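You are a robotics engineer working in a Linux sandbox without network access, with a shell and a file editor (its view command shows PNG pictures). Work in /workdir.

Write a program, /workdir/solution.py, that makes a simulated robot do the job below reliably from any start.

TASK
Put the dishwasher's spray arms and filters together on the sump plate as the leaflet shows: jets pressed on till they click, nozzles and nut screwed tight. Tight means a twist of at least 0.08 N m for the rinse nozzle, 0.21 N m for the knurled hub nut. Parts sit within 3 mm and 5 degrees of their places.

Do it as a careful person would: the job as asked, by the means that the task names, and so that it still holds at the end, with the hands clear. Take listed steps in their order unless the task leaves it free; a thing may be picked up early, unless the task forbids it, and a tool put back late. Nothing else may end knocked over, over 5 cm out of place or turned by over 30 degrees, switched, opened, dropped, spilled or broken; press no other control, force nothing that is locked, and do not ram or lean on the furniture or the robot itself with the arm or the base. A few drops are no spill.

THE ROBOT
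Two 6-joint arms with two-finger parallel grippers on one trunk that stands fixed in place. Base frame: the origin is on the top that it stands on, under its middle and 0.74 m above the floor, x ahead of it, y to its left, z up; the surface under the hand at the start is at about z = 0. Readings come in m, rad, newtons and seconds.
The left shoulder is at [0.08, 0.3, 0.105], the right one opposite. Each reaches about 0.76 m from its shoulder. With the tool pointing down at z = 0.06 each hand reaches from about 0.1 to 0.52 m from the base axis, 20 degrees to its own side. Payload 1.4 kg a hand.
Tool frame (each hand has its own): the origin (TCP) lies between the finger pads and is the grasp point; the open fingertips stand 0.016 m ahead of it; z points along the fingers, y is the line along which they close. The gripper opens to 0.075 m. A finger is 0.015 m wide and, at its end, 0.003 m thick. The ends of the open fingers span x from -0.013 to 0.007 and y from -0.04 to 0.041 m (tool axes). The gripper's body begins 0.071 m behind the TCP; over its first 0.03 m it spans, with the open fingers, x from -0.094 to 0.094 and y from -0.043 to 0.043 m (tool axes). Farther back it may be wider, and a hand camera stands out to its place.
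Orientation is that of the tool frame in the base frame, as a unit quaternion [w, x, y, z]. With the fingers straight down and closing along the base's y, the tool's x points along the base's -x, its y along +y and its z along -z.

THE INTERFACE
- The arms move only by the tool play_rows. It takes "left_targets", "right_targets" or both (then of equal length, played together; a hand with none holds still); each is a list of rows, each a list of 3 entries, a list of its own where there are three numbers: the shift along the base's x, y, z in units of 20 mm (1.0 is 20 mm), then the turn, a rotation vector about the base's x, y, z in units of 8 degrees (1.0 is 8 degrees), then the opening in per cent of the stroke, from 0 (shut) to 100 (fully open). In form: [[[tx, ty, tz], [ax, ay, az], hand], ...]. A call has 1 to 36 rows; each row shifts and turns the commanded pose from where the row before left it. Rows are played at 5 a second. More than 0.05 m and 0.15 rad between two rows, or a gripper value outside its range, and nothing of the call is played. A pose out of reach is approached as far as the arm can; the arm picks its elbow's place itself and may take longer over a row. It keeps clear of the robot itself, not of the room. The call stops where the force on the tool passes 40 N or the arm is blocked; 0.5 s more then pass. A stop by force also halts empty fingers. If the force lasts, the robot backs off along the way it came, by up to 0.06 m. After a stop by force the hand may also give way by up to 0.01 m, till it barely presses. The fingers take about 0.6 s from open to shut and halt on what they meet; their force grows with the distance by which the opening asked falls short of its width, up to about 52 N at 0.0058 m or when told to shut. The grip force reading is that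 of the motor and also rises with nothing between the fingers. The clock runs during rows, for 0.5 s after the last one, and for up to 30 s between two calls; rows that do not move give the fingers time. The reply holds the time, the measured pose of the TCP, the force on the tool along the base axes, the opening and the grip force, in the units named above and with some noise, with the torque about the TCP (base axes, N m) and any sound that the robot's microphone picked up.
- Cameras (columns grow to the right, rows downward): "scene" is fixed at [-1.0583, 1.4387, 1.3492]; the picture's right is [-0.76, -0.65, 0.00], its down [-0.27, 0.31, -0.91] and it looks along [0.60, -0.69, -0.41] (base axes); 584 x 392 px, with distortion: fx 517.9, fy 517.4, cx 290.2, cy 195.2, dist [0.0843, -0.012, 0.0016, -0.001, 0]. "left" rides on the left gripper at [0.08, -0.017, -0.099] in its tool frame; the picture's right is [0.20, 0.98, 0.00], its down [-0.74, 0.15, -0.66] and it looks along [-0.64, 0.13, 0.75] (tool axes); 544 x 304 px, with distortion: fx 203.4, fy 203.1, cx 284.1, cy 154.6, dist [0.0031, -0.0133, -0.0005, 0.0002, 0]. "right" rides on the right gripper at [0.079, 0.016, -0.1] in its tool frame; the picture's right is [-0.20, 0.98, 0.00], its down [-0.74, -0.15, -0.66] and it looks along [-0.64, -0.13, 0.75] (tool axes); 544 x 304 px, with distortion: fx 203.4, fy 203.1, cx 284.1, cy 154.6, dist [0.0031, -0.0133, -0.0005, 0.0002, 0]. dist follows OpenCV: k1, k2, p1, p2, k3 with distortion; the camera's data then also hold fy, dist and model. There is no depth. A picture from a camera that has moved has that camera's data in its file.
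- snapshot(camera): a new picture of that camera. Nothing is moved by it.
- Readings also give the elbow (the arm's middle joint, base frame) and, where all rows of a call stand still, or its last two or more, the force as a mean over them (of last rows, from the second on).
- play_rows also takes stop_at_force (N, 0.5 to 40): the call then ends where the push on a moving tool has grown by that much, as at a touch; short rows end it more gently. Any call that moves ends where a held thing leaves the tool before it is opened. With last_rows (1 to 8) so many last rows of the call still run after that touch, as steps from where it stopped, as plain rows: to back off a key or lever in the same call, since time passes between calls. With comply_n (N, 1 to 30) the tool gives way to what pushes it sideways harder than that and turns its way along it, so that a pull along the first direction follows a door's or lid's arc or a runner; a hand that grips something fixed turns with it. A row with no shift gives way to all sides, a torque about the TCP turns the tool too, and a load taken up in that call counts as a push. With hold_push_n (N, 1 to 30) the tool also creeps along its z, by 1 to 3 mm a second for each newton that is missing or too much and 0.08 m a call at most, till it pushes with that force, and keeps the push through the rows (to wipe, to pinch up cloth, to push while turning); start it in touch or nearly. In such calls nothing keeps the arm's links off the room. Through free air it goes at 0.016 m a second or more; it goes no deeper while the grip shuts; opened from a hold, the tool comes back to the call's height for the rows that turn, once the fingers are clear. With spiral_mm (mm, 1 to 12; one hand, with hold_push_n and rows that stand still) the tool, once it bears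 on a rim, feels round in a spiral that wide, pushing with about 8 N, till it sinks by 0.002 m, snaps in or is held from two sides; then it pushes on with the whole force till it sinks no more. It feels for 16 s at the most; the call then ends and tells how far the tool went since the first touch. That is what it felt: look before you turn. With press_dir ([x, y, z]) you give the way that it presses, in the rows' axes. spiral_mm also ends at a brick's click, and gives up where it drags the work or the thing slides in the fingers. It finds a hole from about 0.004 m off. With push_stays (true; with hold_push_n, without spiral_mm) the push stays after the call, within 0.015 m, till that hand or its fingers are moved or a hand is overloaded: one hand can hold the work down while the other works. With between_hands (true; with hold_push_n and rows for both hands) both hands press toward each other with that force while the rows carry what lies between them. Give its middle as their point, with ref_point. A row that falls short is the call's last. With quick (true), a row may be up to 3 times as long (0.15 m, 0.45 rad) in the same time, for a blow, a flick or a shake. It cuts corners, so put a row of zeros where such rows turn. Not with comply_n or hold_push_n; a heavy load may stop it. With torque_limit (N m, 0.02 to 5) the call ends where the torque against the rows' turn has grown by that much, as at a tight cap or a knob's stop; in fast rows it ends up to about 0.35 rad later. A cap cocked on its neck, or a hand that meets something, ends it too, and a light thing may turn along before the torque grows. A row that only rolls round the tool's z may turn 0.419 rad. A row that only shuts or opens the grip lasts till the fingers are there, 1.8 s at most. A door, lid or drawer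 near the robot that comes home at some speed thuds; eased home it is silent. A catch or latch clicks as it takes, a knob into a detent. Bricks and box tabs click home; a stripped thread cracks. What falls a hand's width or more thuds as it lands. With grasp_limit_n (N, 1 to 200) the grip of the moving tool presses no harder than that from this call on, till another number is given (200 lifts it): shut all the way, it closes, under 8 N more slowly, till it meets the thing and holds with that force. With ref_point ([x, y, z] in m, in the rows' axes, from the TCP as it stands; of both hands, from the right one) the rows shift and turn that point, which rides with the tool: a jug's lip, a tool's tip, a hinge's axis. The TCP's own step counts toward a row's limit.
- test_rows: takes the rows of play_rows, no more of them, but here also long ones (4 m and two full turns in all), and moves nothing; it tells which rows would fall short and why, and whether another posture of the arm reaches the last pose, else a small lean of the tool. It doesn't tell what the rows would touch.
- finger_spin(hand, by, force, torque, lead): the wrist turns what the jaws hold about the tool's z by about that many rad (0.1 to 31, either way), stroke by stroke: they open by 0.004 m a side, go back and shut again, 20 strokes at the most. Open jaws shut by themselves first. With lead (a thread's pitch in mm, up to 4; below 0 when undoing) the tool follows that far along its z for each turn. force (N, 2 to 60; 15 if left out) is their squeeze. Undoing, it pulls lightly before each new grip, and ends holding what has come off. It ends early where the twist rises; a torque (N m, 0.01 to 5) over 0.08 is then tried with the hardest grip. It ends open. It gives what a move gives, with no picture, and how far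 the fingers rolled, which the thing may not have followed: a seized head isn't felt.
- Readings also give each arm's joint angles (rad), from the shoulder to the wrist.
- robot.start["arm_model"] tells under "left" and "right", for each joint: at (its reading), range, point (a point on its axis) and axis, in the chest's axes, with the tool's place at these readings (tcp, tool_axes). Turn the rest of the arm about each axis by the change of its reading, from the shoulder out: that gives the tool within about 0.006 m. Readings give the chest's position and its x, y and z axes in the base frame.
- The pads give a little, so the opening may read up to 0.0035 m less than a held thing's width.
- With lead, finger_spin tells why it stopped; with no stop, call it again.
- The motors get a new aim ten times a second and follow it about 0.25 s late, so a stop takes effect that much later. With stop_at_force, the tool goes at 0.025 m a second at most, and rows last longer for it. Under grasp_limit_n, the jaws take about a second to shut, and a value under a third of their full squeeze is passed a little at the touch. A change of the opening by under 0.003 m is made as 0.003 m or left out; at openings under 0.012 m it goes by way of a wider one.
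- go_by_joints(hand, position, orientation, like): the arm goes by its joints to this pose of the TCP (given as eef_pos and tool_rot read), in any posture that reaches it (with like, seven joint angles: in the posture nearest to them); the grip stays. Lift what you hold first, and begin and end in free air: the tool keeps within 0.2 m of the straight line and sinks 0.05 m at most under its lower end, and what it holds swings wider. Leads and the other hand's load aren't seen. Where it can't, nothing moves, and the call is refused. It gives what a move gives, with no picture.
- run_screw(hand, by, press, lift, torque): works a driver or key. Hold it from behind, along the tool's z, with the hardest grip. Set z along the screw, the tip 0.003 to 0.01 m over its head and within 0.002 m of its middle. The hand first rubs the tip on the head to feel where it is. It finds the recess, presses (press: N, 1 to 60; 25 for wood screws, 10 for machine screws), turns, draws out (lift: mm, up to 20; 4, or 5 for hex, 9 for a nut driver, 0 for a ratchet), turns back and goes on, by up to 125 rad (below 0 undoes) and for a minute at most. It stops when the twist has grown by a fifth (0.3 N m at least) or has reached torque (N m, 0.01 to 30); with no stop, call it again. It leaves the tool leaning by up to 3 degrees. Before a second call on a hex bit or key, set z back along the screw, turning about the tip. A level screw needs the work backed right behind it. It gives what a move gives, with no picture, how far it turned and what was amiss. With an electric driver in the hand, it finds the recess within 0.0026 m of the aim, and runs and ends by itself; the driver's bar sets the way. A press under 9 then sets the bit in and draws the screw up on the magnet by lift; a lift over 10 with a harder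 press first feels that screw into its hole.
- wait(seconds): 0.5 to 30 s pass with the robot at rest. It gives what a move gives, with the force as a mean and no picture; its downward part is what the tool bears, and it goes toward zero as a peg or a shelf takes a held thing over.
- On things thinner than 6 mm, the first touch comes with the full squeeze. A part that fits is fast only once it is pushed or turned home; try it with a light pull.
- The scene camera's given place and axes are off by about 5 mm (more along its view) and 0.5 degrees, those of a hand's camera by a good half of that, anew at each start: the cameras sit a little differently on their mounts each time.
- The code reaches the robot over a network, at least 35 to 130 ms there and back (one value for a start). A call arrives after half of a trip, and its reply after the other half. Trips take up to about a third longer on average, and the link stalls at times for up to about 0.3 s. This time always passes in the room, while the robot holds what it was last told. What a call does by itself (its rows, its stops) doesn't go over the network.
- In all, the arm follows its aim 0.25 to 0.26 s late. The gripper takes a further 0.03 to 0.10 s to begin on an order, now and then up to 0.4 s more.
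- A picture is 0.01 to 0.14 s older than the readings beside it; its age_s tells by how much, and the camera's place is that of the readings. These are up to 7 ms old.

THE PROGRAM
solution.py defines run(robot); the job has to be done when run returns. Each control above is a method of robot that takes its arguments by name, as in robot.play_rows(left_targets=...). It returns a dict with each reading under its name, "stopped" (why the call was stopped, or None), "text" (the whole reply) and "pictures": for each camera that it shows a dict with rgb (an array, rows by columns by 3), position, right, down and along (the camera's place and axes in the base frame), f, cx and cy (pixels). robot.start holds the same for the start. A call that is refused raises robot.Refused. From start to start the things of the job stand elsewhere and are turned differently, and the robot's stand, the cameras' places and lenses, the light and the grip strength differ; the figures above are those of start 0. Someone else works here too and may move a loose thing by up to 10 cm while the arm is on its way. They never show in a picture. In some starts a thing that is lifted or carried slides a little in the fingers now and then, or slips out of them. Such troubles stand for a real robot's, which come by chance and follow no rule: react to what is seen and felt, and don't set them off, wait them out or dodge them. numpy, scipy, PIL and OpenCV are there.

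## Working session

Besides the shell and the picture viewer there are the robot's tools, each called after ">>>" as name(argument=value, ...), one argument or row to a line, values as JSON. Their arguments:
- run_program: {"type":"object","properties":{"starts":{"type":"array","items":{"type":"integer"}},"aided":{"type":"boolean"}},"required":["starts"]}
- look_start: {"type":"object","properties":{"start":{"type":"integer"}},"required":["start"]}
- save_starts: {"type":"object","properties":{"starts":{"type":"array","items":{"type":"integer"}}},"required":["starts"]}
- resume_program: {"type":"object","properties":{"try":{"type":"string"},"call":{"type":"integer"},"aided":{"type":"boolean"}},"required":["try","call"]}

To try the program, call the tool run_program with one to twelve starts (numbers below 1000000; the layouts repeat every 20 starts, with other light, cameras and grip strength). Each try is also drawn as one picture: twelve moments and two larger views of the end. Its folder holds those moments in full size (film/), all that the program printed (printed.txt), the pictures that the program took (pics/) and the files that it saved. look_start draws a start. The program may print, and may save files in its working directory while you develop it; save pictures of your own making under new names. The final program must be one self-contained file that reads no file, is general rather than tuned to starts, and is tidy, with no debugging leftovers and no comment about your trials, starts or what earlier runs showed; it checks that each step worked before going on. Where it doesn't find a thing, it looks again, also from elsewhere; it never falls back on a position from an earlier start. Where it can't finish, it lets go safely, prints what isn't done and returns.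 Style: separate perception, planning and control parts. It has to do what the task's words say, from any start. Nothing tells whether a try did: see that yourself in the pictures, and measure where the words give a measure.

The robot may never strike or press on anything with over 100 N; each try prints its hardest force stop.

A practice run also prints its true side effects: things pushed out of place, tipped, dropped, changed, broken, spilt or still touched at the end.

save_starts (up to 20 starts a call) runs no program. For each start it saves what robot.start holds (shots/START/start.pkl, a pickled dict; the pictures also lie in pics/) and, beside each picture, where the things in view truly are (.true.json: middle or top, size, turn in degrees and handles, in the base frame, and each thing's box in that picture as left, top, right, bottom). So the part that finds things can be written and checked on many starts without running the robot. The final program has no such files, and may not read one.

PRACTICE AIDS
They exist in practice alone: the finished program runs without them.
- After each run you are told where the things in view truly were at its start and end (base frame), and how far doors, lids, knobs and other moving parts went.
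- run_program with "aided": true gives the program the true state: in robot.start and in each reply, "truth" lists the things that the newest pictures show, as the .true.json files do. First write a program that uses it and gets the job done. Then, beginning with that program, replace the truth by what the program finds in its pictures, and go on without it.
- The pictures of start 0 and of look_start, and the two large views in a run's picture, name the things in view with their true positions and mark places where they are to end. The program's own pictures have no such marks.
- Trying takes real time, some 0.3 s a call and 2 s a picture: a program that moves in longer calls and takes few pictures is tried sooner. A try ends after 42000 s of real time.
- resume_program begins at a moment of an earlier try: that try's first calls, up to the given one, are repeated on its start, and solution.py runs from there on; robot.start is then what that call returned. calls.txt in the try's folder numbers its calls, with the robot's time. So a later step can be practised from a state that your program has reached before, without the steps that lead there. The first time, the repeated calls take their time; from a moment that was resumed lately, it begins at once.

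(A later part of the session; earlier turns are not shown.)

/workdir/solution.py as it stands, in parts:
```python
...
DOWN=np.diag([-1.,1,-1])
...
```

>>> run_program(
  starts=[1],
  aided=true,
)

```text
start 1: the program ran to its end; ended at 34 s after 44 calls; force stops 0; side effects: none; picture: runs/003_start1/film.png
truly, at the start (base frame, m): sump plate middle [0.32, -0.02, 0.07], turned -90.0 degrees; filter cup middle [0.45, 0.345, 0.025], turned -90.0 degrees; filter cup middle [0.445, -0.335, 0.025], turned -90.0 degrees; overflow pipe middle [0.445, -0.402, 0.051], turned -90.0 degrees; bearing bush middle [0.388, 0.368, 0.01], turned -90.0 degrees; wash arm middle [0.35, 0.228, 0.017], turned 0.0 degrees; spacer sleeve middle [0.377, 0.276, 0.016], turned 1.0 degrees; rinse arm middle [0.35, -0.265, 0.015], turned 0.0 degrees; top collar middle [0.342, -0.317, 0.008], turned -54.0 degrees; knurled hub nut middle [0.36, -0.404, 0.012], turned -90.0 degrees; wash jet middle [0.242, 0.37, 0.013], turned -90.0 degrees; wash jet middle [0.242, 0.315, 0.013], turned -90.0 degrees; wash jet middle [0.288, 0.37, 0.013], turned -90.0 degrees; wash jet middle [0.288, 0.315, 0.013], turned -90.0 degrees; wash jet middle [0.334, 0.37, 0.013], turned -90.0 degrees; wash jet middle [0.334, 0.315, 0.013], turned -90.0 degrees
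truly, at the end (base frame, m): sump plate middle [0.32, -0.02, 0.07], turned -90.0 degrees; filter cup middle [0.45, 0.345, 0.025], turned -90.0 degrees; filter cup middle [0.445, -0.335, 0.025], turned -90.0 degrees; overflow pipe middle [0.445, -0.402, 0.051], turned -90.0 degrees; bearing bush middle [0.388, 0.368, 0.01], turned -90.0 degrees; wash arm middle [0.35, 0.228, 0.017], turned 0.0 degrees; spacer sleeve middle [0.377, 0.276, 0.016], turned 1.0 degrees; rinse arm middle [0.35, -0.265, 0.015], turned 0.0 degrees; top collar middle [0.342, -0.317, 0.008], turned -54.0 degrees; knurled hub nut middle [0.36, -0.404, 0.012], turned -90.0 degrees; wash jet middle [0.242, 0.37, 0.013], turned -90.0 degrees; wash jet middle [0.242, 0.315, 0.013], turned -90.0 degrees; wash jet middle [0.288, 0.37, 0.013], turned -90.0 degrees; wash jet middle [0.288, 0.315, 0.013], turned -90.0 degrees; wash jet middle [0.334, 0.37, 0.013], turned -90.0 degrees; wash jet middle [0.334, 0.315, 0.013], turned -90.0 degrees
he tool's z of", 'chest position', 'chest axes', 'head pan, tilt', 'truth', 'pictures'])
taken
dict_keys(['stopped', 'text', 'taken', 'truth', 'pictures'])
left [0.42 0.2  0.22] [0.4172, 0.1975, 0.2182] [ 0.17  0.55 -0.32] None [] [-0.9, 0.6, -2.1]
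left [0.5837 0.11   0.2502] [0.4479, 0.1821, 0.2296] [-0.13 -1.43  0.09] None [] [-4.9, 3.1, -4.9]
left [0.5437 0.11   0.1809] [0.4585, 0.1742, 0.2211] [-0.11 -0.87 -0.02] None [] [-0.3, 0.3, -0.2]
left [0.5037 0.11   0.1116] [0.5071, 0.1117, 0.1143] [-0.15 -0.73  0.21] None [] [-2.7, 1.9, -0.7]
left [0.5837 0.02   0.2502] [0.5159, 0.0986, 0.125] [0.34 0.77 0.06] None [] [2.3, -0.2, 0.0]
left [0.5437 0.02   0.1809] [0.5223, 0.0949, 0.132] [-0.72 -1.43  0.11] None [] [1.3, -0.7, 0.1]
left [0.5037 0.02   0.1116] [0.5126, 0.079, 0.1149] [ 0.38  0.66 -0.17] None [] [3.0, -1.6, -1.2]
left [0.42 0.02 0.22] [0.4907, 0.0662, 0.1417] [-0.03 -0.04 -0.47] None [] [4.9, -1.8, -0.4]
left [0.36 0.3  0.22] [0.4172, 0.2005, 0.1815] [ 0.23 -9.06  0.34] None [] [-1.1, -0.2, -1.9]
left [0.36 0.3  0.12] [0.4117, 0.2066, 0.1793] [  0.06 -27.57   0.34] None [] [2.1, -1.6, 0.8]
left [0.3  0.3  0.08] [0.2998, 0.2985, 0.086] [-0.17 -0.66  0.38] None [] [1.5, -0.4, 0.3]
left [0.36 0.3  0.22] [0.317, 0.2996, 0.1183] [-0.34 14.25  0.11] None [] [0.2, -0.7, -1.5]
right [ 0.42 -0.2   0.22] [0.4217, -0.2009, 0.2148] [-0.23  0.89 -0.04] None [] [3.0, 0.1, 1.0]
right [ 0.5837 -0.06    0.2502] [0.4457, -0.178, 0.2261] [ 0.23 -0.62  0.04] None [] [-3.0, -2.5, -3.3]
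right [ 0.5437 -0.06    0.1809] [0.4548, -0.1655, 0.2203] [ 0.43 -0.85  0.19] None [] [-4.6, -3.1, -4.5]
right [ 0.5037 -0.06    0.1116] [0.5068, -0.0609, 0.1098] [ 0.06 -0.15 -0.34] None [] [5.1, 2.6, 1.0]
right [ 0.5837 -0.15    0.2502] [0.5074, -0.0626, 0.1187] [ 0.06 -0.39 -0.34] None [] [-1.2, 0.6, 0.4]
right [ 0.5437 -0.15    0.1809] [0.5113, -0.0724, 0.1193] [-0.3  -0.28 -0.29] None [] [0.8, 0.4, -0.7]
right [ 0.5037 -0.15    0.1116] [0.503, -0.1512, 0.106] [-0.36  0.77  0.05] None [] [4.1, 1.6, 0.6]
right [ 0.42 -0.15  0.22] [0.4218, -0.1509, 0.2241] [ 0.52 -0.04  0.33] None [] [3.4, 0.3, 2.5]
right [ 0.36 -0.3   0.22] [0.4088, -0.1834, 0.2215] [  0.   -16.44  -0.23] None [] [2.5, 1.7, 1.5]
right [ 0.36 -0.3   0.12] [0.4032, -0.191, 0.2134] [  0.34 -34.25  -0.06] None [] [0.3, 0.0, -0.2]
right [ 0.3  -0.3   0.08] [0.3019, -0.3007, 0.0868] [ 0.34 -0.77 -0.06] None [] [0.3, 0.3, 0.6]
right [ 0.36 -0.3   0.22] [0.3183, -0.301, 0.1175] [ 0.23 14.48 -0.11] None [] [-0.4, 0.1, -0.7]
```

```bash
cd /workdir; ls runs/003_start1 runs/003_start1/pics | head -80; head -c 4500 runs/003_start1/printed.txt; cut -c1-260 runs/003_start1/calls.txt | head -20
```

```text
runs/003_start1:
calls.txt
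film
film.png
log.pkl
pics
printed.txt
solution.py

runs/003_start1/pics:
000_left.json
000_left.png
000_right.json
000_right.png
000_scene.json
000_scene.png
002_left.json
002_left.png
005_left.json
005_left.png
007_left.json
007_left.png
010_left.json
010_left.png
012_left.json
012_left.png
014_left.json
014_left.png
016_left.json
016_left.png
020_left.json
020_left.png
022_left.json
022_left.png
024_left.json
024_left.png
029_right.json
029_right.png
031_right.json
031_right.png
033_right.json
033_right.png
036_right.json
036_right.png
038_right.json
038_right.png
040_right.json
040_right.png
044_right.json
044_right.png
046_right.json
046_right.png
048_right.json
048_right.png
/workdir/runs/003_start1 3.13.15 (main, Aug  5 2026, 12:25:43) [GCC 15.3.0] True <run_path> ['Refused', '__class__', '__delattr__', '__dict__', '__dir__', '__doc__', '__eq__', '__firstlineno__', '__format__', '__ge__', '__getattr__', '__getattribute__', '__getstate__', '__gt__', '__hash__', '__init__', '__init_subclass__', '__le__', '__lt__', '__module__', '__ne__', '__new__', '__reduce__', '__reduce_ex__', '__repr__', '__setattr__', '__sizeof__', '__static_attributes__', '__str__', '__subclasshook__', '__weakref__', '_answer', '_n', 'start']
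left [0.36 0.25 0.25] [0.3851, 0.2846, 0.1513] [-0.34  1.38  0.  ] None [] [2.6, -0.1, 0.5]
t: 1.0
left_eef_pos: [0.3851, 0.2846, 0.1513]
left_tool_rot: [-0.012, 0.0, 1.0, -0.003]
left_wrist_force: [2.6, -0.1, 0.5]
left_torque: [-0.01, 0.02, 0.01]
left_finger_gap: 0.075
left_gripper_force: 0.0
left_joint angles: [0.04, 0.417, 0.0, 1.22, 1.531, 1.566, 0.038]
left_elbow: [0.187, 0.2949, 0.3459]
left hand out of reach, approached as far as the arm can: row 2 (row 2: joint 4 at its end (1 is at the shoulder); short by 0.017 m and 0.0 rad)
right_eef_pos: [0.3973, -0.2958, 0.1205]
right_tool_rot: [-0.014, -0.001, 1.0, 0.003]
right_wrist_force: [-0.1, -1.0, 0.2]
right_torque: [0.0, -0.01, 0.01]
right_finger_gap: 0.075
right_gripper_force: 0.1
right_joint angles: [0.009, 0.457, 0.0, 1.285, 1.428, 1.566, 0.007]
right_elbow: [0.1959, -0.2989, 0.342]
left joints allow a turn about the tool's z of: [2.094, -2.094]
chest position: [0.0, -0.0, 0.105]
chest axes: [[1.0, 0.0, 0.0], [0.0, 1.0, 0.0], [0.0, 0.0, 1.0]]
head pan, tilt: [0.023, 1.098]
dict_keys(['stopped', 'text', 't', 'left_eef_pos', 'left_tool_rot', 'left_wrist_force', 'left_torque', 'left_finger_gap', 'left_gripper_force', 'left_joint angles', 'left_elbow', 'left hand out of reach, approached as far as the arm can', 'right_eef_pos', 'right_tool_rot', 'right_wrist_force', 'right_torque', 'right_finger_gap', 'right_gripper_force', 'right_joint angles', 'right_elbow', "left joints allow a turn about the tool's z of", 'chest position', 'chest axes', 'head pan, tilt', 'truth', 'pictures'])
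taken
dict_keys(['stopped', 'text', 'taken', 'truth', 'pictures'])
left [0.42 0.2  0.22] [0.4172, 0.1975, 0.2182] [ 0.17  0.55 -0.32] None [] [-0.9, 0.6, -2.1]
left [0.5837 0.11   0.2502] [0.4479, 0.1821, 0.2296] [-0.13 -1.43  0.09] None [] [-4.9, 3.1, -4.9]
left [0.5437 0.11   0.1809] [0.4585, 0.1742, 0.2211] [-0.11 -0.87 -0.02] None [] [-0.3, 0.3, -0.2]
left [0.5037 0.11   0.1116] [0.5071, 0.1117, 0.1143] [-0.15 -0.73  0.21] None [] [-2.7, 1.9, -0.7]
left [0.5837 0.02   0.2502] [0.5159, 0.0986, 0.125] [0.34 0.77 0.06] None [] [2.3, -0.2, 0.0]
left [0.5437 0.02   0.1809] [0.5223, 0.0949, 0.132] [-0.72 -1.43  0.11] None [] [1.3, -0.7, 0.1]
left [0.5037 0.02   0.1116] [0.5126, 0.079, 0.1149] [ 0.38  0.66 -0.17] None [] [3.0, -1.6, -1.2]
left [0.42 0.02 0.22] [0.4907, 0.0662, 0.1417] [-0.03 -0.04 -0.47] None [] [4.9, -1.8, -0.4]
left [0.36 0.3  0.22] [0.4172, 0.2005, 0.1815] [ 0.23 -9.06  0.34] None [] [-1.1, -0.2, -1.9]
left [0.36 0.3  0.12] [0.4117, 0.2066, 0.1793] [  0.06 -27.57   0.34] None [] [2.1, -1.6, 0.8]
left [0.3  0.3  0.08] [0.2998, 0.2985, 0.086] [-0.17 -0.66  0.38] None [] [1.5, -0.4, 0.3]
left [0.36 0.3  0.22] [0.317, 0.2996, 0.1183] [-0.34 14.25  0.11] None [] [0.2, -0.7, -1.5]
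right [ 0.42 -0.2   0.22] [0.4217, -0.2009, 0.2148] [-0.23  0.89 -0.04] None [] [3.0, 0.1, 1.0]
right [ 0.5837 -0.06    0.2502] [0.4457, -0.178, 0.2261] [ 0.23 -0.62  0.04] None [] [-3.0, -2.5, -3.3]
right [ 0.5437 -0.06    0.1809] [0.4548, -0.1655, 0.2203] [ 0.43 -0.85  0.19] None [] [-4.6, -3.1, -4.5]
right [ 0.5037 -0.06    0.1116] [0.5068, -0.0609, 0.1098] [ 0.06 -0.15 -0.34] None [] [5.1, 2.6, 1.0]
right [ 0.5837 -0.15    0.2502] [0.5074, -0.0626, 0.1187] [ 0.06 -0.39 -0.34] None [] [-1.2, 0.6, 0.4]
right [ 0.5437 -0.15    0.1809] [0.5113, -0.0724, 0.1193] [-0.3  -0.28 -0.29] None [] [0.8, 0.4, -0.7]
right [ 0.5037 -0.15    0.1116] [0.503, -0.1512, 0.106] [-0.36  0.77  0.05] None [] [4.1, 1.6, 0.6]
right [ 0.42 -0.15  0.22] [0.4218, -0.1509, 0.2241] [ 0.52 -0.04  0.33] None [] [3.4, 0.3, 2.5]
right [ 0.36 -0.3   0.22] [0.4088, -0.1834, 0.2215] [  0.   -16.44  -0.23] None [] [2.5, 1.7, 1.5]
right [ 0.36 -0.3   0.12] [0.4032, -0.191, 0.2134] [  0.34 -34.25  -0.06] None [] [0.3, 0.0, -0.2]
right [ 0.3  -0.3   0.08] [0.3019, -0.3007, 0.0868] [ 0.34 -0.77 -0.06] None [] [0.3, 0.3, 0.6]
right [ 0.36 -0.3   0.22] [0.3183, -0.301, 0.1175] [ 0.23 14.48 -0.11] None []1 1.0 s play_rows
2 1.0 s snapshot
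3 2.8 s play_rows
4 3.8 s play_rows
5 3.9 s snapshot
6 4.7 s play_rows
7 4.8 s snapshot
8 6.7 s play_rows
9 6.8 s snapshot
10 7.8 s play_rows
11 7.9 s snapshot
12 8.7 s play_rows
13 8.8 s snapshot
14 9.6 s play_rows
15 9.7 s snapshot
16 10.7 s play_rows
17 12.5 s play_rows
18 12.6 s snapshot
19 13.4 s play_rows
20 13.4 s snapshot
```

```bash
cd /workdir; cat > tmp/grid.py <<'E'
import sys, cv2, numpy as np
def grid(files,out='/workdir/tmp/g.png',s=1.5,cols=2,rot=True,crop=None):
    ims=[]
    for f in files:
        im=cv2.imread(f) if isinstance(f,str) else f
        if crop: im=im[crop[1]:crop[3],crop[0]:crop[2]]
        if rot: im=im[::-1,::-1]
        im=cv2.resize(np.ascontiguousarray(im),None,fx=s,fy=s,interpolation=cv2.INTER_CUBIC)
        if isinstance(f,str): cv2.putText(im,f.split('/')[-1],(5,18),0,0.6,(0,0,255),2)
        ims.append(im)
    while len(ims)%cols: ims.append(ims[0]*0)
    cv2.imwrite(out,np.vstack([np.hstack(ims[i:i+cols]) for i in range(0,len(ims),cols)]))
if __name__=='__main__':
    grid(sys.argv[3:],s=float(sys.argv[1]),cols=int(sys.argv[2]))
E
cd runs/003_start1/pics; python3 /workdir/tmp/grid.py 1.7 2 005_left.png 010_left.png 016_left.png 033_right.png 029_right.png 040_right.png
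```

```text
(no output)
```

View /workdir/tmp/g.png

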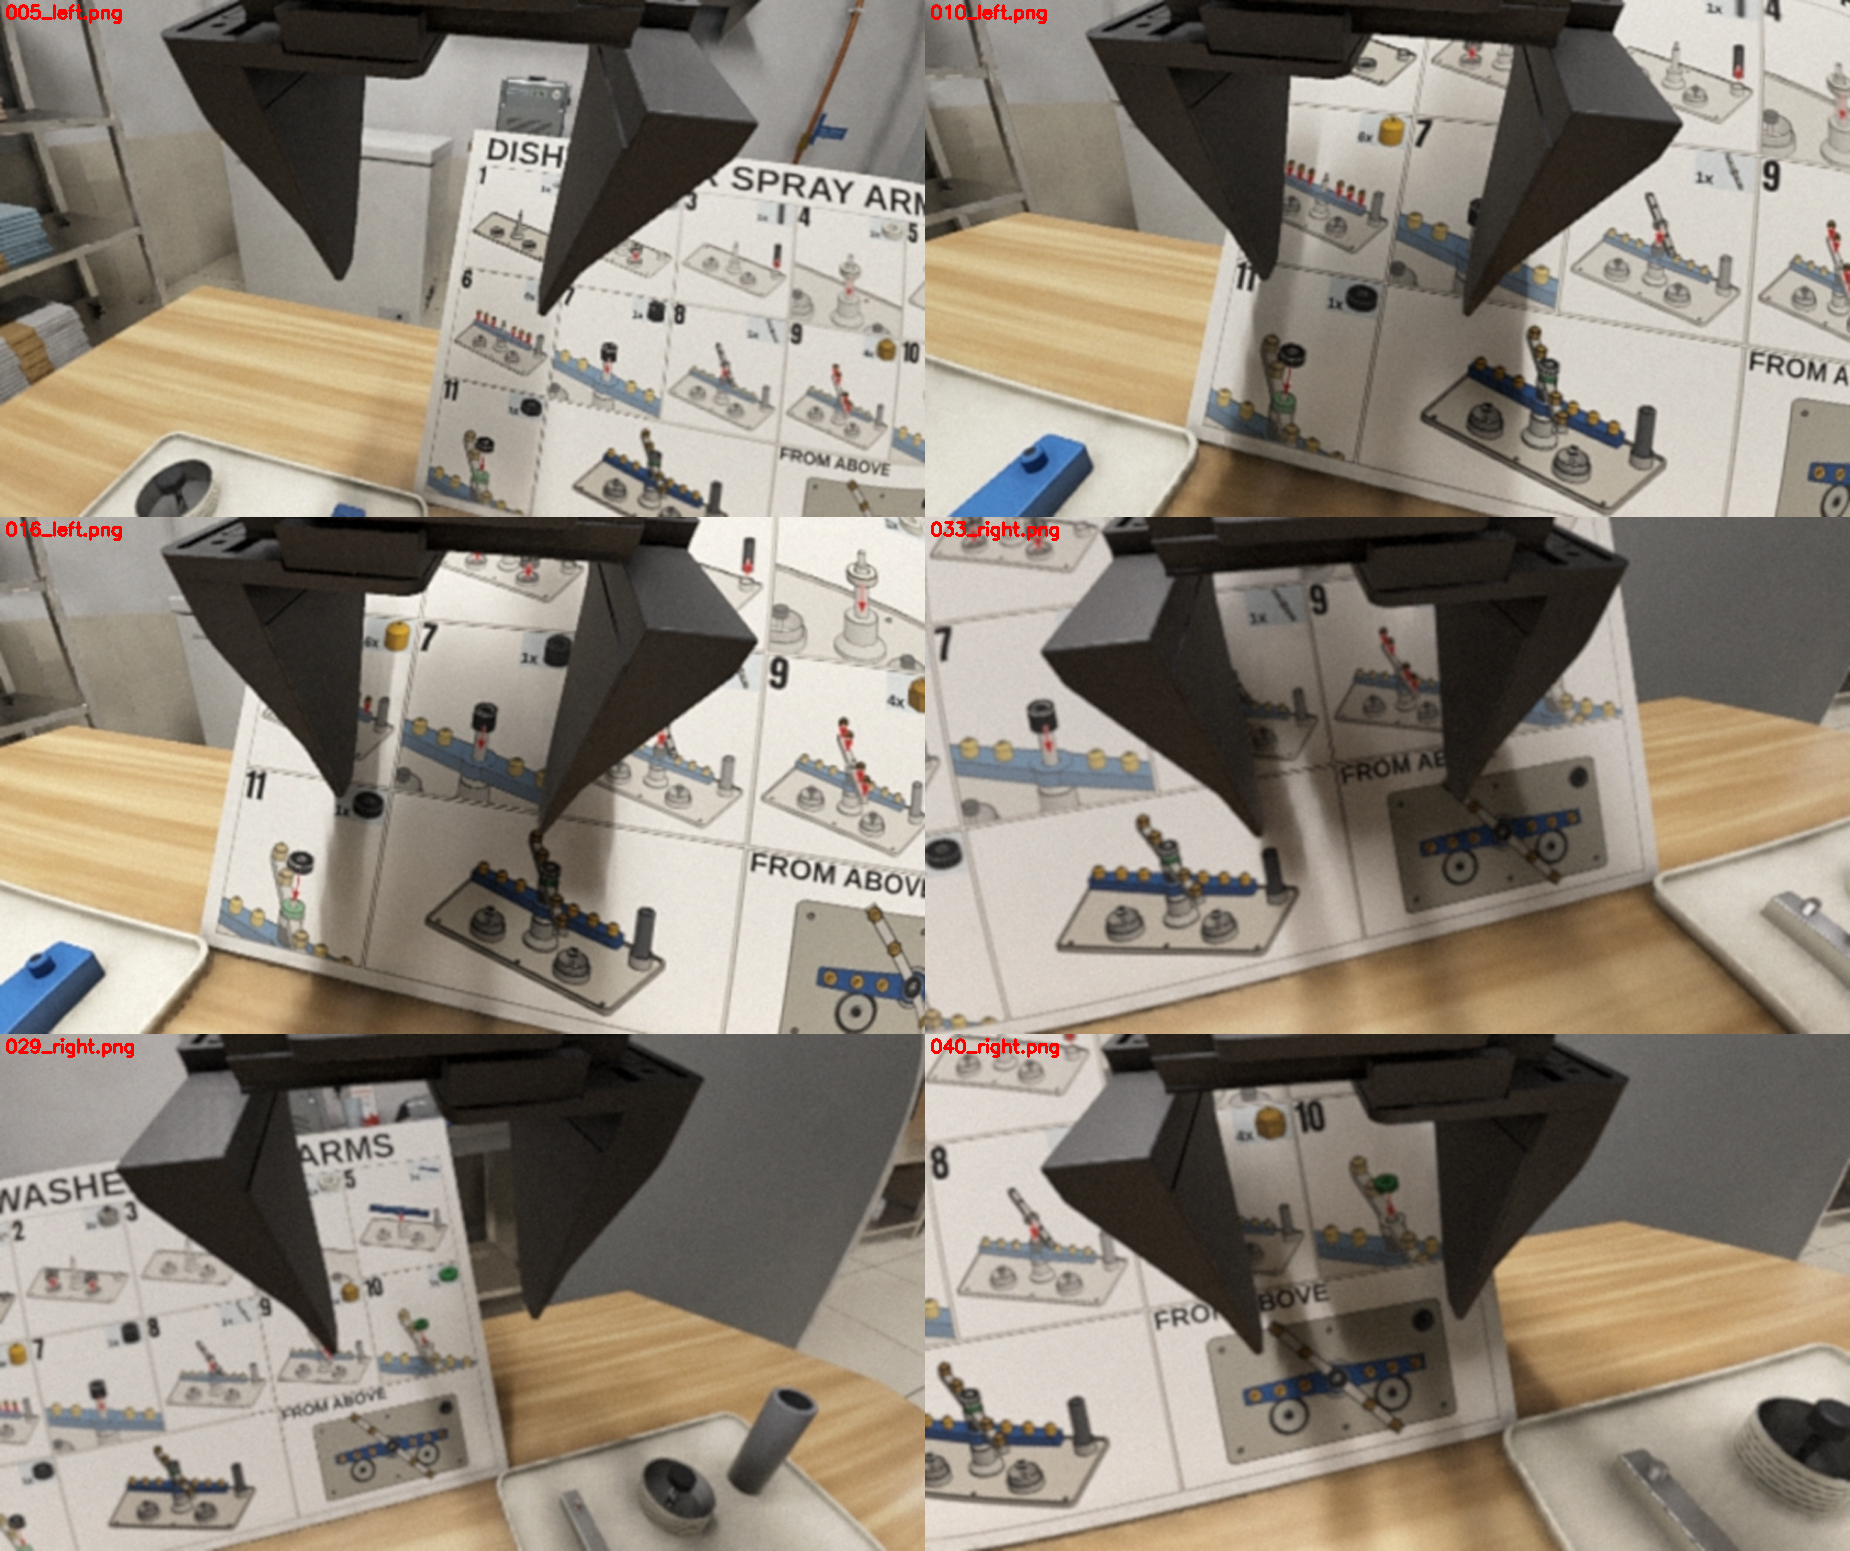

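View /workdir/runs/003_start1/film.png

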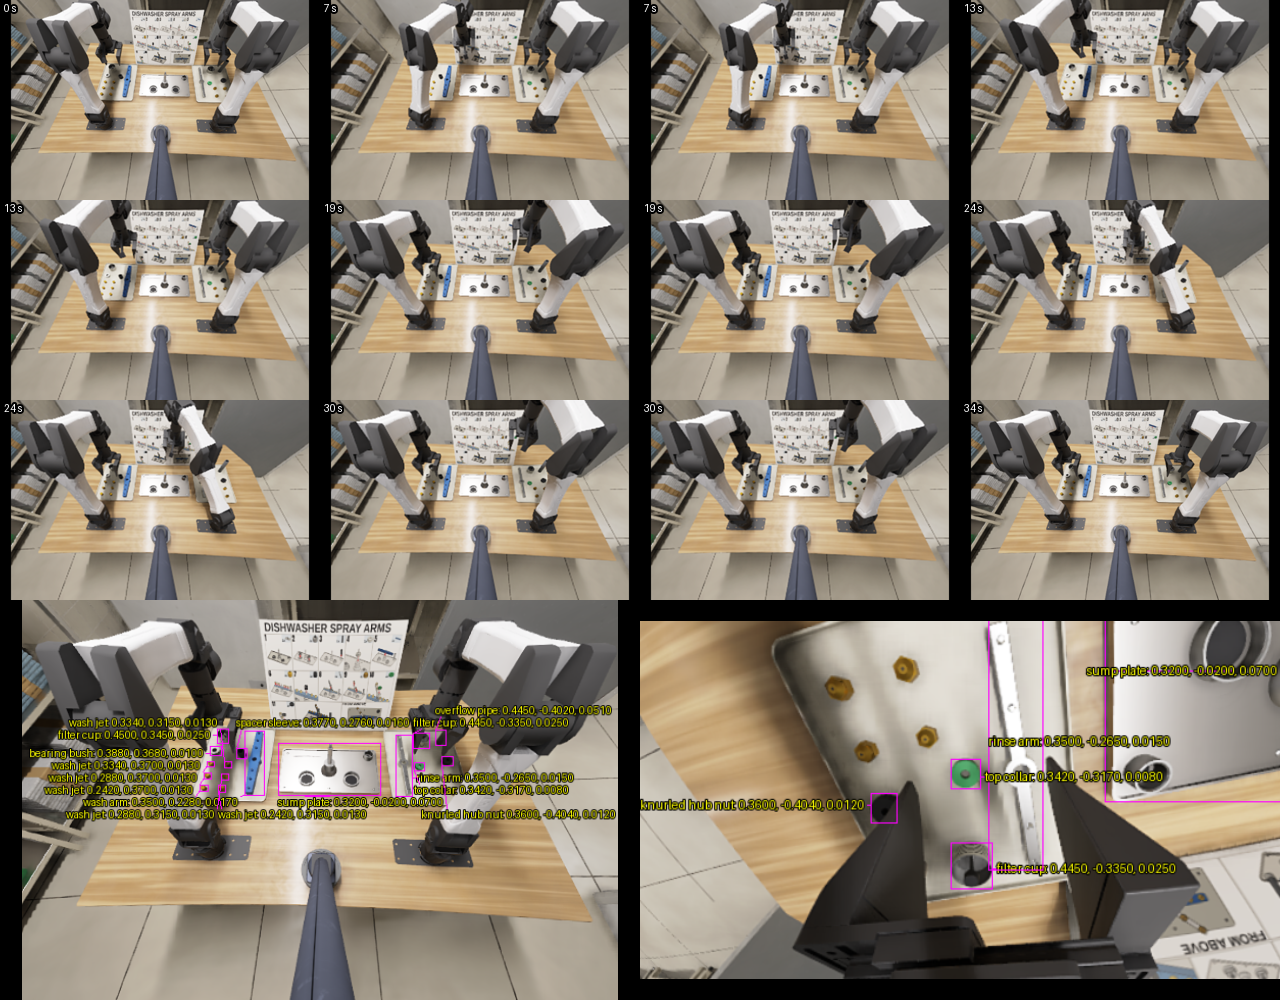

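```bash
mkdir -p /workdir/dev; cd /workdir; cat > dev/kin.py <<'E'
import numpy as np, pickle
from scipy.spatial.transform import Rotation as Rot
IDX=[0,1,3,4,5,6]
def rodr(a,t):
    K=np.array([[0,-a[2],a[1]],[a[2],0,-a[0]],[-a[1],a[0],0]])
    return np.eye(3)+np.sin(t)*K+(1-np.cos(t))*K@K
class Kin:
    def __init__(s,start,h):
        m=start['arm_model'][h]; c=np.array(start['chest position'])
        s.q0=np.array(m['at'])[IDX]; s.lim=np.array(m['range'])[IDX]
        s.pt=np.array(m['point'])[IDX]+c; s.ax=np.array(m['axis'])[IDX]; s.ax/=np.linalg.norm(s.ax,axis=1)[:,None]
        s.p0=np.array(m['tcp'])+c; s.R0=Rot.from_matrix(np.array(m['tool_axes']).T).as_matrix()
    def fk(s,q,jac=False):
        R=np.eye(3); t=np.zeros(3); A=[];P=[]
        for i in range(6):
            A.append(R@s.ax[i]); P.append(R@s.pt[i]+t)
            Ri=rodr(s.ax[i],q[i]-s.q0[i]); t=t+R@(s.pt[i]-Ri@s.pt[i]); R=R@Ri
        p=R@s.p0+t; Rt=R@s.R0
        if not jac: return p,Rt
        A=np.array(A);P=np.array(P)
        return p,Rt,np.vstack([np.cross(A,p-P).T,A.T]),P
    def ik(s,p,R,q=None):
        q=s.q0.copy() if q is None else np.array(q,float)
        for i in range(60):
            pp,RR,J,_=s.fk(q,True)
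            e=np.r_[p-pp,Rot.from_matrix(R@RR.T).as_rotvec()]
            if np.abs(e).max()<1e-6: return q
            dq=np.linalg.solve(J.T@J+1e-5*np.eye(6),J.T@e)
            q=q+dq/max(1,np.abs(dq).max()/0.3)
        return None
    def margin(s,q):
        return -9 if q is None else np.minimum(q-s.lim[:,0],s.lim[:,1]-q)
E
cat > tmp/reach.py <<'E'
import sys; sys.path.insert(0,'dev')
from kin import *
s=pickle.load(open('shots/1/start.pkl','rb'))
k=Kin(s,'left'); DOWN=np.diag([-1.,1,-1])
print('max z of TCP by radius from arm base, by outward pitch')
for pitch in (0,3,5,10,15,20,30,45):
    row=[]
    for r in (0.15,0.2,0.25,0.3,0.35,0.38,0.41,0.44,0.47,0.5,0.53,0.56):
        zm=np.nan;q=None
        for z in np.arange(0.02,0.35,0.003):
            q=k.ik(np.array([0.06+r,0.3,z]),Rot.from_rotvec([0,-np.radians(pitch),0]).as_matrix()@DOWN,q)
            if q is not None and np.min(k.margin(q))>0: zm=z
            elif zm==zm: break
        row.append(zm)
    print(pitch,np.round(row,3))
E
python3 tmp/reach.py
```

```text
max z of TCP by radius from arm base, by outward pitch
0 [0.167 0.179 0.176 0.167 0.146 0.128 0.101 0.065   nan   nan   nan   nan]
3 [0.176 0.188 0.188 0.182 0.161 0.146 0.122 0.089 0.041   nan   nan   nan]
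5 [0.182 0.194 0.197 0.191 0.173 0.155 0.134 0.104 0.059   nan   nan   nan]
10 [0.197 0.212 0.218 0.212 0.197 0.185 0.164 0.14  0.104 0.044   nan   nan]
15 [0.212 0.23  0.236 0.236 0.224 0.212 0.194 0.17  0.14  0.095 0.023   nan]
20 [0.227 0.248 0.257 0.257 0.248 0.239 0.224 0.203 0.173 0.134 0.077   nan]
30 [0.266 0.29  0.302 0.305 0.299 0.29  0.278 0.26  0.236 0.203 0.161 0.113]
45 [0.332 0.347 0.347 0.347 0.347 0.347 0.347 0.335 0.314 0.29  0.26  0.227]
```

```bash
cd /workdir; cat > dev/dlib.py <<'E'
import numpy as np, pickle, sys
from scipy.spatial.transform import Rotation as Rot
from kin import *
np.set_printoptions(suppress=True,linewidth=200,precision=4)
def q2R(q): return Rot.from_quat([q[1],q[2],q[3],q[0]]).as_matrix()
def rv(v): return Rot.from_rotvec(np.radians(v)).as_matrix()
def rlog(R): return Rot.from_matrix(R).as_rotvec()
DOWN=np.diag([-1.,1,-1])
def ori(yaw=0,pitch=0,roll=0):
    "heading yaw (deg), fingers lean outward along heading by pitch, then roll about tool z"
    return rv([0,0,yaw])@rv([0,-pitch,0])@DOWN@rv([0,0,roll])
class Rec:
    def __init__(s,robot):
        s.robot=robot; s.start=robot.start; s.log=[('start',{},robot.start)]; s.Refused=robot.Refused
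    def __getattr__(s,n):
        def f(**k):
            r=getattr(s.robot,n)(**k); s.log.append((n,k,r)); return r
        return f
    def save(s): pickle.dump(s.log,open('log.pkl','wb'))
class Arm:
    def __init__(s,rec,h,start=None):
        s.rec=rec; s.h=h; s.k=Kin(start or rec.start,h); s.r=rec.start; s.g=100
        s.cp=s.p.copy(); s.cR=s.R.copy(); s.base=s.k.pt[0]
    @property
    def p(s): return np.array(s.r[s.h+'_eef_pos'])
    @property
    def R(s): return q2R(s.r[s.h+'_tool_rot'])
    @property
    def q(s): return np.array(s.r[s.h+'_joint angles'])[IDX]
    def head(s,p): return np.degrees(np.arctan2(p[1]-s.base[1],p[0]-s.base[0]))
    def play(s,poses,**kw):
        out=None
        for i in range(0,len(poses),36):
            rows=[]
            for p,R in poses[i:i+36]:
                rows.append([list(map(float,(p-s.cp)/0.02)),list(map(float,np.degrees(rlog(R@s.cR.T))/8)),s.g]); s.cp,s.cR=np.array(p,float),R
            s.r=s.rec.play_rows(**{s.h+'_targets':rows},**kw)
            for l in s.r['text'].split('\n'):
                if 'reach' in l or 'stop' in l or 'sound' in l or 'heard' in l: print('  !',l)
        return s.r
    def jmove(s,p,R,hold=1):
        p=np.array(p,float)
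        q0=s.k.ik(s.cp,s.cR,s.q); q1=s.k.ik(p,R,s.k.q0)
        if q1 is None or np.min(s.k.margin(q1))<0: print('unreachable',p,q1); return None
        n=1
        while True:
            P=[s.k.fk(q0+(q1-q0)*i/n) for i in range(n+1)]
            if all(np.linalg.norm(a[0]-b[0])<0.035 and np.linalg.norm(rlog(a[1]@b[1].T))<0.14 for a,b in zip(P,P[1:])): break
            n+=1
        return s.play(P[1:]+[P[-1]]*hold)
    def line(s,p,R=None,step=0.02,hold=1,**kw):
        p=np.array(p,float); R=s.cR if R is None else R
        w=rlog(R@s.cR.T); n=int(max(np.linalg.norm(p-s.cp)/step,np.linalg.norm(w)/0.12))+1
        P=[(s.cp+(p-s.cp)*i/n,Rot.from_rotvec(w*i/n).as_matrix()@s.cR) for i in range(1,n+1)]
        return s.play(P+[P[-1]]*hold,**kw)
    def grip(s,g,**kw):
        s.g=g; return s.play([(s.cp,s.cR)],**kw)
    def snap(s): return s.rec.snapshot(camera=s.h)
    def show(s,tag=''):
        qc=s.k.ik(s.cp,s.cR,s.q)
        print(tag,'cmd',s.cp,'err mm',np.round((s.p-s.cp)*1e3,1),'dq mrad',np.round((s.q-qc)*1e3,1),'F',s.r[s.h+'_wrist_force'],'T',s.r[s.h+'_torque'],'gap',s.r[s.h+'_finger_gap'],s.r[s.h+'_gripper_force'])
E
cat > solution.py <<'E'
import sys; sys.path.insert(0,'/workdir/dev')
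from dlib import *
def run(robot):
    rec=Rec(robot); L=Arm(rec,'left'); R=Arm(rec,'right')
    try:
        for i in range(3): L.line(L.cp); L.show('zero')
        for d in ([0,1,0],[0,-1,0],[-1,0,0],[1,0,0],[0,0,-1],[0,0,1]):
            for i in range(7):
                L.line(L.cp+np.array(d)*0.002,hold=0); L.show(str(d))
        for A,ys in ((L,(0.13,0.04)),(R,(-0.06,-0.15))):
            sg=1 if A is L else -1
            A.jmove([0.40,0.25*sg,0.2],ori(0,25))
            for y in ys:
                for sl in (0.25,0.17):
                    p=[0.497+0.5*sl-0.866*0.045,y,0.866*sl+0.0225]
                    if A.jmove(p,ori(0,48)): A.show('leaf'); A.snap()
            A.jmove([0.40,0.25*sg,0.2],ori(0,25))
    finally: rec.save()
E
```

```text
(no output)
```

>>> run_program(
  starts=[1],
)

```text
start 1: the program ran to its end; ended at 55 s after 61 calls; force stops 0; side effects: none; picture: runs/004_start1/film.png
truly, at the start (base frame, m): sump plate middle [0.32, -0.02, 0.07], turned -90.0 degrees; filter cup middle [0.45, 0.345, 0.025], turned -90.0 degrees; filter cup middle [0.445, -0.335, 0.025], turned -90.0 degrees; overflow pipe middle [0.445, -0.402, 0.051], turned -90.0 degrees; bearing bush middle [0.388, 0.368, 0.01], turned -90.0 degrees; wash arm middle [0.35, 0.228, 0.017], turned 0.0 degrees; spacer sleeve middle [0.377, 0.276, 0.016], turned 1.0 degrees; rinse arm middle [0.35, -0.265, 0.015], turned 0.0 degrees; top collar middle [0.342, -0.317, 0.008], turned -54.0 degrees; knurled hub nut middle [0.36, -0.404, 0.012], turned -90.0 degrees; wash jet middle [0.242, 0.37, 0.013], turned -90.0 degrees; wash jet middle [0.242, 0.315, 0.013], turned -90.0 degrees; wash jet middle [0.288, 0.37, 0.013], turned -90.0 degrees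; wash jet middle [0.288, 0.315, 0.013], turned -90.0 degrees; wash jet middle [0.334, 0.37, 0.013], turned -90.0 degrees; wash jet middle [0.334, 0.315, 0.013], turned -90.0 degrees
truly, at the end (base frame, m): sump plate middle [0.32, -0.02, 0.07], turned -90.0 degrees; filter cup middle [0.45, 0.345, 0.025], turned -90.0 degrees; filter cup middle [0.445, -0.335, 0.025], turned -90.0 degrees; overflow pipe middle [0.445, -0.402, 0.051], turned -90.0 degrees; bearing bush middle [0.388, 0.368, 0.01], turned -90.0 degrees; wash arm middle [0.35, 0.228, 0.017], turned 0.0 degrees; spacer sleeve middle [0.377, 0.276, 0.016], turned 1.0 degrees; rinse arm middle [0.35, -0.265, 0.015], turned 0.0 degrees; top collar middle [0.342, -0.317, 0.008], turned -54.0 degrees; knurled hub nut middle [0.36, -0.404, 0.012], turned -90.0 degrees; wash jet middle [0.242, 0.37, 0.013], turned -90.0 degrees; wash jet middle [0.242, 0.315, 0.013], turned -90.0 degrees; wash jet middle [0.288, 0.37, 0.013], turned -90.0 degrees; wash jet middle [0.288, 0.315, 0.013], turned -90.0 degrees; wash jet middle [0.334, 0.37, 0.013], turned -90.0 degrees; wash jet middle [0.334, 0.315, 0.013], turned -90.0 degrees
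-4.5 -9.4  6.5  1.3 -3.5] F [3.4, 0.2, 1.8] T [0.0, 0.06, -0.02] gap 0.075 0.2
[0, 0, -1] cmd [0.3958 0.2964 0.1059] err mm [-0.5  1.   3.3] dq mrad [-1.7 -4.4 -6.4  7.5  1.3 -3.5] F [0.7, 0.7, 1.7] T [-0.01, 0.02, -0.03] gap 0.075 0.1
[0, 0, -1] cmd [0.3958 0.2964 0.1039] err mm [0.2 0.8 3.6] dq mrad [-1.7 -4.4 -9.4  6.4  1.3 -3.5] F [0.5, -0.1, 1.2] T [0.05, 0.04, 0.01] gap 0.075 0.0
[0, 0, 1] cmd [0.3958 0.2964 0.1059] err mm [-0.1  1.3  1.7] dq mrad [-3.7 -4.4 -1.4  0.5  1.3 -3.5] F [0.8, 1.1, 0.5] T [0.01, 0.0, -0.01] gap 0.075 0.0
[0, 0, 1] cmd [0.3958 0.2964 0.1079] err mm [-1.1  0.9  0.3] dq mrad [-1.7 -4.5  6.6 -2.5  1.3 -3.5] F [-2.4, -0.1, -1.0] T [-0.01, -0.01, -0.01] gap 0.075 0.1
[0, 0, 1] cmd [0.3958 0.2964 0.1099] err mm [-0.8  0.6  0.3] dq mrad [-1.7 -4.6  5.7 -1.5  1.3 -3.5] F [-2.2, -0.4, -1.1] T [-0.02, -0.02, -0.01] gap 0.075 0.1
[0, 0, 1] cmd [0.3958 0.2964 0.1119] err mm [-0.9  0.6  0.2] dq mrad [-1.7 -4.8  5.  -2.5  1.3 -3.5] F [-2.9, 0.3, -0.7] T [0.01, -0.03, -0.02] gap 0.075 0.1
[0, 0, 1] cmd [0.3958 0.2964 0.1139] err mm [-0.6  0.3  0.7] dq mrad [ 0.3 -4.1  3.3  0.4  1.3 -3.5] F [-4.0, 1.1, -1.0] T [-0.02, -0.01, -0.02] gap 0.075 0.0
[0, 0, 1] cmd [0.3958 0.2964 0.1159] err mm [-1.3  0.3 -0.1] dq mrad [-1.7 -4.5  6.8 -2.7  1.3 -3.5] F [-3.8, -0.6, -2.3] T [0.02, -0.01, -0.01] gap 0.075 0.0
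[0, 0, 1] cmd [0.3958 0.2964 0.1179] err mm [-1.1  0.6 -0.3] dq mrad [-1.7 -4.9  8.3 -3.8  1.3 -3.5] F [-2.8, 0.0, -2.0] T [0.02, -0.03, 0.0] gap 0.075 0.1
leaf cmd [0.583 0.13  0.239] err mm [-3.3  2.6  4.8] dq mrad [ -2.5   0.4 -25.   28.5  -3.3  -4.2] F [0.9, 0.0, 1.0] T [0.02, 0.07, -0.03] gap 0.075 0.0
leaf cmd [0.543  0.13   0.1697] err mm [ -4.6   1.7 -16.3] dq mrad [-0.2 16.9 16.1 13.7 -4.2 -3.5] F [-1.2, 0.9, -2.6] T [0.03, 0.0, -0.08] gap 0.075 0.1
unreachable [0.583 0.04  0.239] None
leaf cmd [0.543  0.04   0.1697] err mm [-0.9 -0.8  2. ] dq mrad [ 0.6 -1.9 -3.1  5.1 -5.7 -5.6] F [-3.7, 2.2, -2.6] T [-0.04, 0.03, -0.01] gap 0.075 0.0
unreachable [ 0.583 -0.06   0.239] None
leaf cmd [ 0.543  -0.06    0.1697] err mm [-3.5 -1.5  0.9] dq mrad [  0.1 -14.5  13.8   4.3  -4.7  -0.5] F [-2.5, -2.9, -0.9] T [0.05, 0.04, 0.02] gap 0.075 0.0
leaf cmd [ 0.583 -0.15   0.239] err mm [-1.3  1.   4.1] dq mrad [ 3.6 -4.5 -6.   2.8  5.4  6.2] F [-3.8, -1.0, -3.1] T [0.02, -0.03, -0.04] gap 0.075 0.1
leaf cmd [ 0.543  -0.15    0.1697] err mm [ 2.  -1.1 -3.2] dq mrad [-5.1 12.6 -7.1  2.1 -7.4 -4.5] F [3.2, 2.1, 1.8] T [-0.02, 0.03, 0.04] gap 0.075 0.1
```

```bash
cd /workdir/runs/004_start1; head -40 printed.txt | cut -c1-125; cd pics; ls *.png; python3 /workdir/tmp/grid.py 1.7 2 $(ls *.png | grep -v 000_)
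```

```text
zero cmd [0.3958 0.2964 0.1179] err mm [-0.1 -0.2  0. ] dq mrad [ 0.3  1.1 -2.7  1.2  1.3  0.5] F [0.2, -0.3, 0.5] T [0.0, -0
zero cmd [0.3958 0.2964 0.1179] err mm [-0.1 -0.2  0. ] dq mrad [ 0.3  1.1 -2.7  1.2  1.3  0.5] F [-0.4, 0.1, -0.7] T [-0.01,
zero cmd [0.3958 0.2964 0.1179] err mm [-0.1 -0.2  0. ] dq mrad [ 0.3  1.1 -2.7  1.2  1.3  0.5] F [0.0, 0.2, 0.3] T [-0.01, 0
[0, 1, 0] cmd [0.3958 0.2984 0.1179] err mm [-0.1 -1.5  0. ] dq mrad [ 3.5  1.1 -2.7  1.2  1.2  3.7] F [-0.6, 0.0, 0.1] T [0.
[0, 1, 0] cmd [0.3958 0.3004 0.1179] err mm [ 0.  -1.5 -0.1] dq mrad [ 3.7  1.1 -2.7  1.2  1.1  4.9] F [-0.1, 0.0, -0.6] T [0
[0, 1, 0] cmd [0.3958 0.3024 0.1179] err mm [ 0.  -2.1 -0.1] dq mrad [ 6.   1.1 -2.6  1.1  1.   7.1] F [-0.9, -0.1, -0.3] T [
[0, 1, 0] cmd [0.3958 0.3044 0.1179] err mm [ 0.1 -1.5  0. ] dq mrad [ 4.2  2.  -2.4  1.   0.9  3.4] F [0.2, -0.3, 0.5] T [0.
[0, 1, 0] cmd [0.3958 0.3064 0.1179] err mm [-0.1 -1.7  0.1] dq mrad [ 5.4  1.8 -2.2  0.9  0.8  5.6] F [0.1, 0.0, 0.2] T [0.0
[0, 1, 0] cmd [0.3958 0.3084 0.1179] err mm [ 0.  -1.8 -0.1] dq mrad [ 5.6  1.6 -1.9  0.8  0.6  5.8] F [0.3, -1.3, -0.8] T [0
[0, 1, 0] cmd [0.3958 0.3104 0.1179] err mm [-0.1 -1.  -0.2] dq mrad [ 3.8  1.4 -1.6  0.7  1.5  4. ] F [-0.3, -0.3, 0.1] T [-
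[0, -1, 0] cmd [0.3958 0.3084 0.1179] err mm [ 0.   0.4 -0.2] dq mrad [ 0.6  1.6 -1.9  0.8  1.6 -1.2] F [-0.4, -0.8, -0.3] T 
[0, -1, 0] cmd [0.3958 0.3064 0.1179] err mm [-0.1  1.3  0. ] dq mrad [-3.6  1.8 -2.2  0.9  0.8 -5.4] F [-0.2, 0.2, 0.1] T [0
[0, -1, 0] cmd [0.3958 0.3044 0.1179] err mm [ 0.   1.9 -0.1] dq mrad [-2.8  2.  -2.4  1.   0.9 -4.6] F [1.1, -0.3, 0.3] T [0
[0, -1, 0] cmd [0.3958 0.3024 0.1179] err mm [0.  1.8 0.2] dq mrad [-5.   2.1 -2.6  1.1  1.  -6.9] F [0.3, 0.8, 0.6] T [0.01,
[0, -1, 0] cmd [0.3958 0.3004 0.1179] err mm [ 0.1  2.2 -0.2] dq mrad [-5.3  2.1 -2.7  1.2  1.1 -7.1] F [0.2, 1.1, -0.9] T [0
[0, -1, 0] cmd [0.3958 0.2984 0.1179] err mm [-0.1  1.3  0. ] dq mrad [-3.5  2.1 -2.7  1.2  1.2 -5.3] F [0.2, 1.0, -0.5] T [0
[0, -1, 0] cmd [0.3958 0.2964 0.1179] err mm [-0.1  1.6  0. ] dq mrad [-3.7  2.1 -2.7  3.2  1.3 -5.5] F [-0.7, 0.0, -0.9] T [
[-1, 0, 0] cmd [0.3938 0.2964 0.1179] err mm [ 1.   1.6 -0.9] dq mrad [-3.7  9.7 -8.   3.   1.3 -5.5] F [2.5, 0.3, 0.8] T [0.
[-1, 0, 0] cmd [0.3918 0.2964 0.1179] err mm [ 0.8  1.5 -2.5] dq mrad [-3.8 14.2 -8.3  4.7  1.3 -5.6] F [3.3, 0.6, 0.3] T [0.
[-1, 0, 0] cmd [0.3898 0.2964 0.1179] err mm [ 0.4  0.7 -2.5] dq mrad [-1.8 13.7 -6.3  5.3  1.3 -3.6] F [0.2, -0.7, 0.1] T [-
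[-1, 0, 0] cmd [0.3878 0.2964 0.1179] err mm [ 0.   0.8 -2.5] dq mrad [-1.8 10.1 -2.3  3.8  1.3 -3.7] F [2.3, -0.2, 1.0] T [0
[-1, 0, 0] cmd [0.3858 0.2964 0.1179] err mm [ 0.3  0.9 -2.8] dq mrad [-1.9 13.4 -5.1  3.3  1.3 -3.7] F [2.7, -0.2, 0.3] T [0
[-1, 0, 0] cmd [0.3838 0.2964 0.1179] err mm [ 0.5  0.7 -2.2] dq mrad [-1.9 10.8 -4.7  5.6  1.3 -3.7] F [4.8, 0.2, 0.9] T [0.
[-1, 0, 0] cmd [0.3818 0.2964 0.1179] err mm [ 0.5  0.7 -2.5] dq mrad [-2.  14.  -7.3  4.9  1.3 -3.8] F [2.9, 0.7, 1.4] T [0.
[1, 0, 0] cmd [0.3838 0.2964 0.1179] err mm [-1.4  0.7 -2.5] dq mrad [-1.9  5.8  4.3  3.6  1.3 -3.7] F [1.0, 0.1, -0.1] T [0.
[1, 0, 0] cmd [0.3858 0.2964 0.1179] err mm [-2.8  0.9 -2.1] dq mrad [-1.9 -0.6 10.9  0.3  1.3 -3.7] F [-5.1, 0.2, -3.1] T [-
[1, 0, 0] cmd [0.3878 0.2964 0.1179] err mm [-1.6  0.9  0.6] dq mrad [-1.8 -8.9  8.7 -1.2  1.3 -3.7] F [-2.8, -0.2, -0.6] T [
[1, 0, 0] cmd [0.3898 0.2964 0.1179] err mm [-1.7  0.6  0.3] dq mrad [ -1.8 -10.3  11.7  -3.7   1.3  -3.6] F [-1.9, 0.7, -1.2
[1, 0, 0] cmd [0.3918 0.2964 0.1179] err mm [-1.5  0.6  0.8] dq mrad [-1.8 -8.8  7.7 -1.3  1.3 -3.6] F [-3.2, 0.7, -0.6] T [0
[1, 0, 0] cmd [0.3938 0.2964 0.1179] err mm [-0.8  0.7  1.7] dq mrad [-1.7 -6.3  1.   1.   1.3 -3.5] F [-3.3, 0.2, -1.9] T [-
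[1, 0, 0] cmd [0.3958 0.2964 0.1179] err mm [-0.9  0.6  0.4] dq mrad [-1.7 -5.9  6.3 -2.8  1.3 -3.5] F [-2.0, 1.0, -1.6] T [-
[0, 0, -1] cmd [0.3958 0.2964 0.1159] err mm [-0.8  0.6  2.4] dq mrad [-1.7 -5.5 -2.2  5.3  1.3 -3.5] F [-0.6, 0.8, -1.2] T [
[0, 0, -1] cmd [0.3958 0.2964 0.1139] err mm [0.4 0.8 4. ] dq mrad [ -1.7  -5.1 -10.7   7.4   1.3  -3.5] F [1.7, 0.6, 1.6] T 
[0, 0, -1] cmd [0.3958 0.2964 0.1119] err mm [0.7 0.7 4.6] dq mrad [ -1.7  -4.8 -12.    8.5   1.3  -3.5] F [1.1, -0.6, 0.3] T
[0, 0, -1] cmd [0.3958 0.2964 0.1099] err mm [0.  1.1 3.9] dq mrad [ -1.7  -4.6 -10.3   9.5   1.3  -3.5] F [0.2, 0.1, 0.7] T 
[0, 0, -1] cmd [0.3958 0.2964 0.1079] err mm [0.4 0.4 4. ] dq mrad [-1.7 -4.5 -9.4  6.5  1.3 -3.5] F [3.4, 0.2, 1.8] T [0.0, 
[0, 0, -1] cmd [0.3958 0.2964 0.1059] err mm [-0.5  1.   3.3] dq mrad [-1.7 -4.4 -6.4  7.5  1.3 -3.5] F [0.7, 0.7, 1.7] T [-0
[0, 0, -1] cmd [0.3958 0.2964 0.1039] err mm [0.2 0.8 3.6] dq mrad [-1.7 -4.4 -9.4  6.4  1.3 -3.5] F [0.5, -0.1, 1.2] T [0.05
[0, 0, 1] cmd [0.3958 0.2964 0.1059] err mm [-0.1  1.3  1.7] dq mrad [-3.7 -4.4 -1.4  0.5  1.3 -3.5] F [0.8, 1.1, 0.5] T [0.0
[0, 0, 1] cmd [0.3958 0.2964 0.1079] err mm [-1.1  0.9  0.3] dq mrad [-1.7 -4.5  6.6 -2.5  1.3 -3.5] F [-2.4, -0.1, -1.0] T [
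000_left.png
000_right.png
000_scene.png
055_left.png
057_left.png
059_left.png
064_right.png
067_right.png
069_right.png
```

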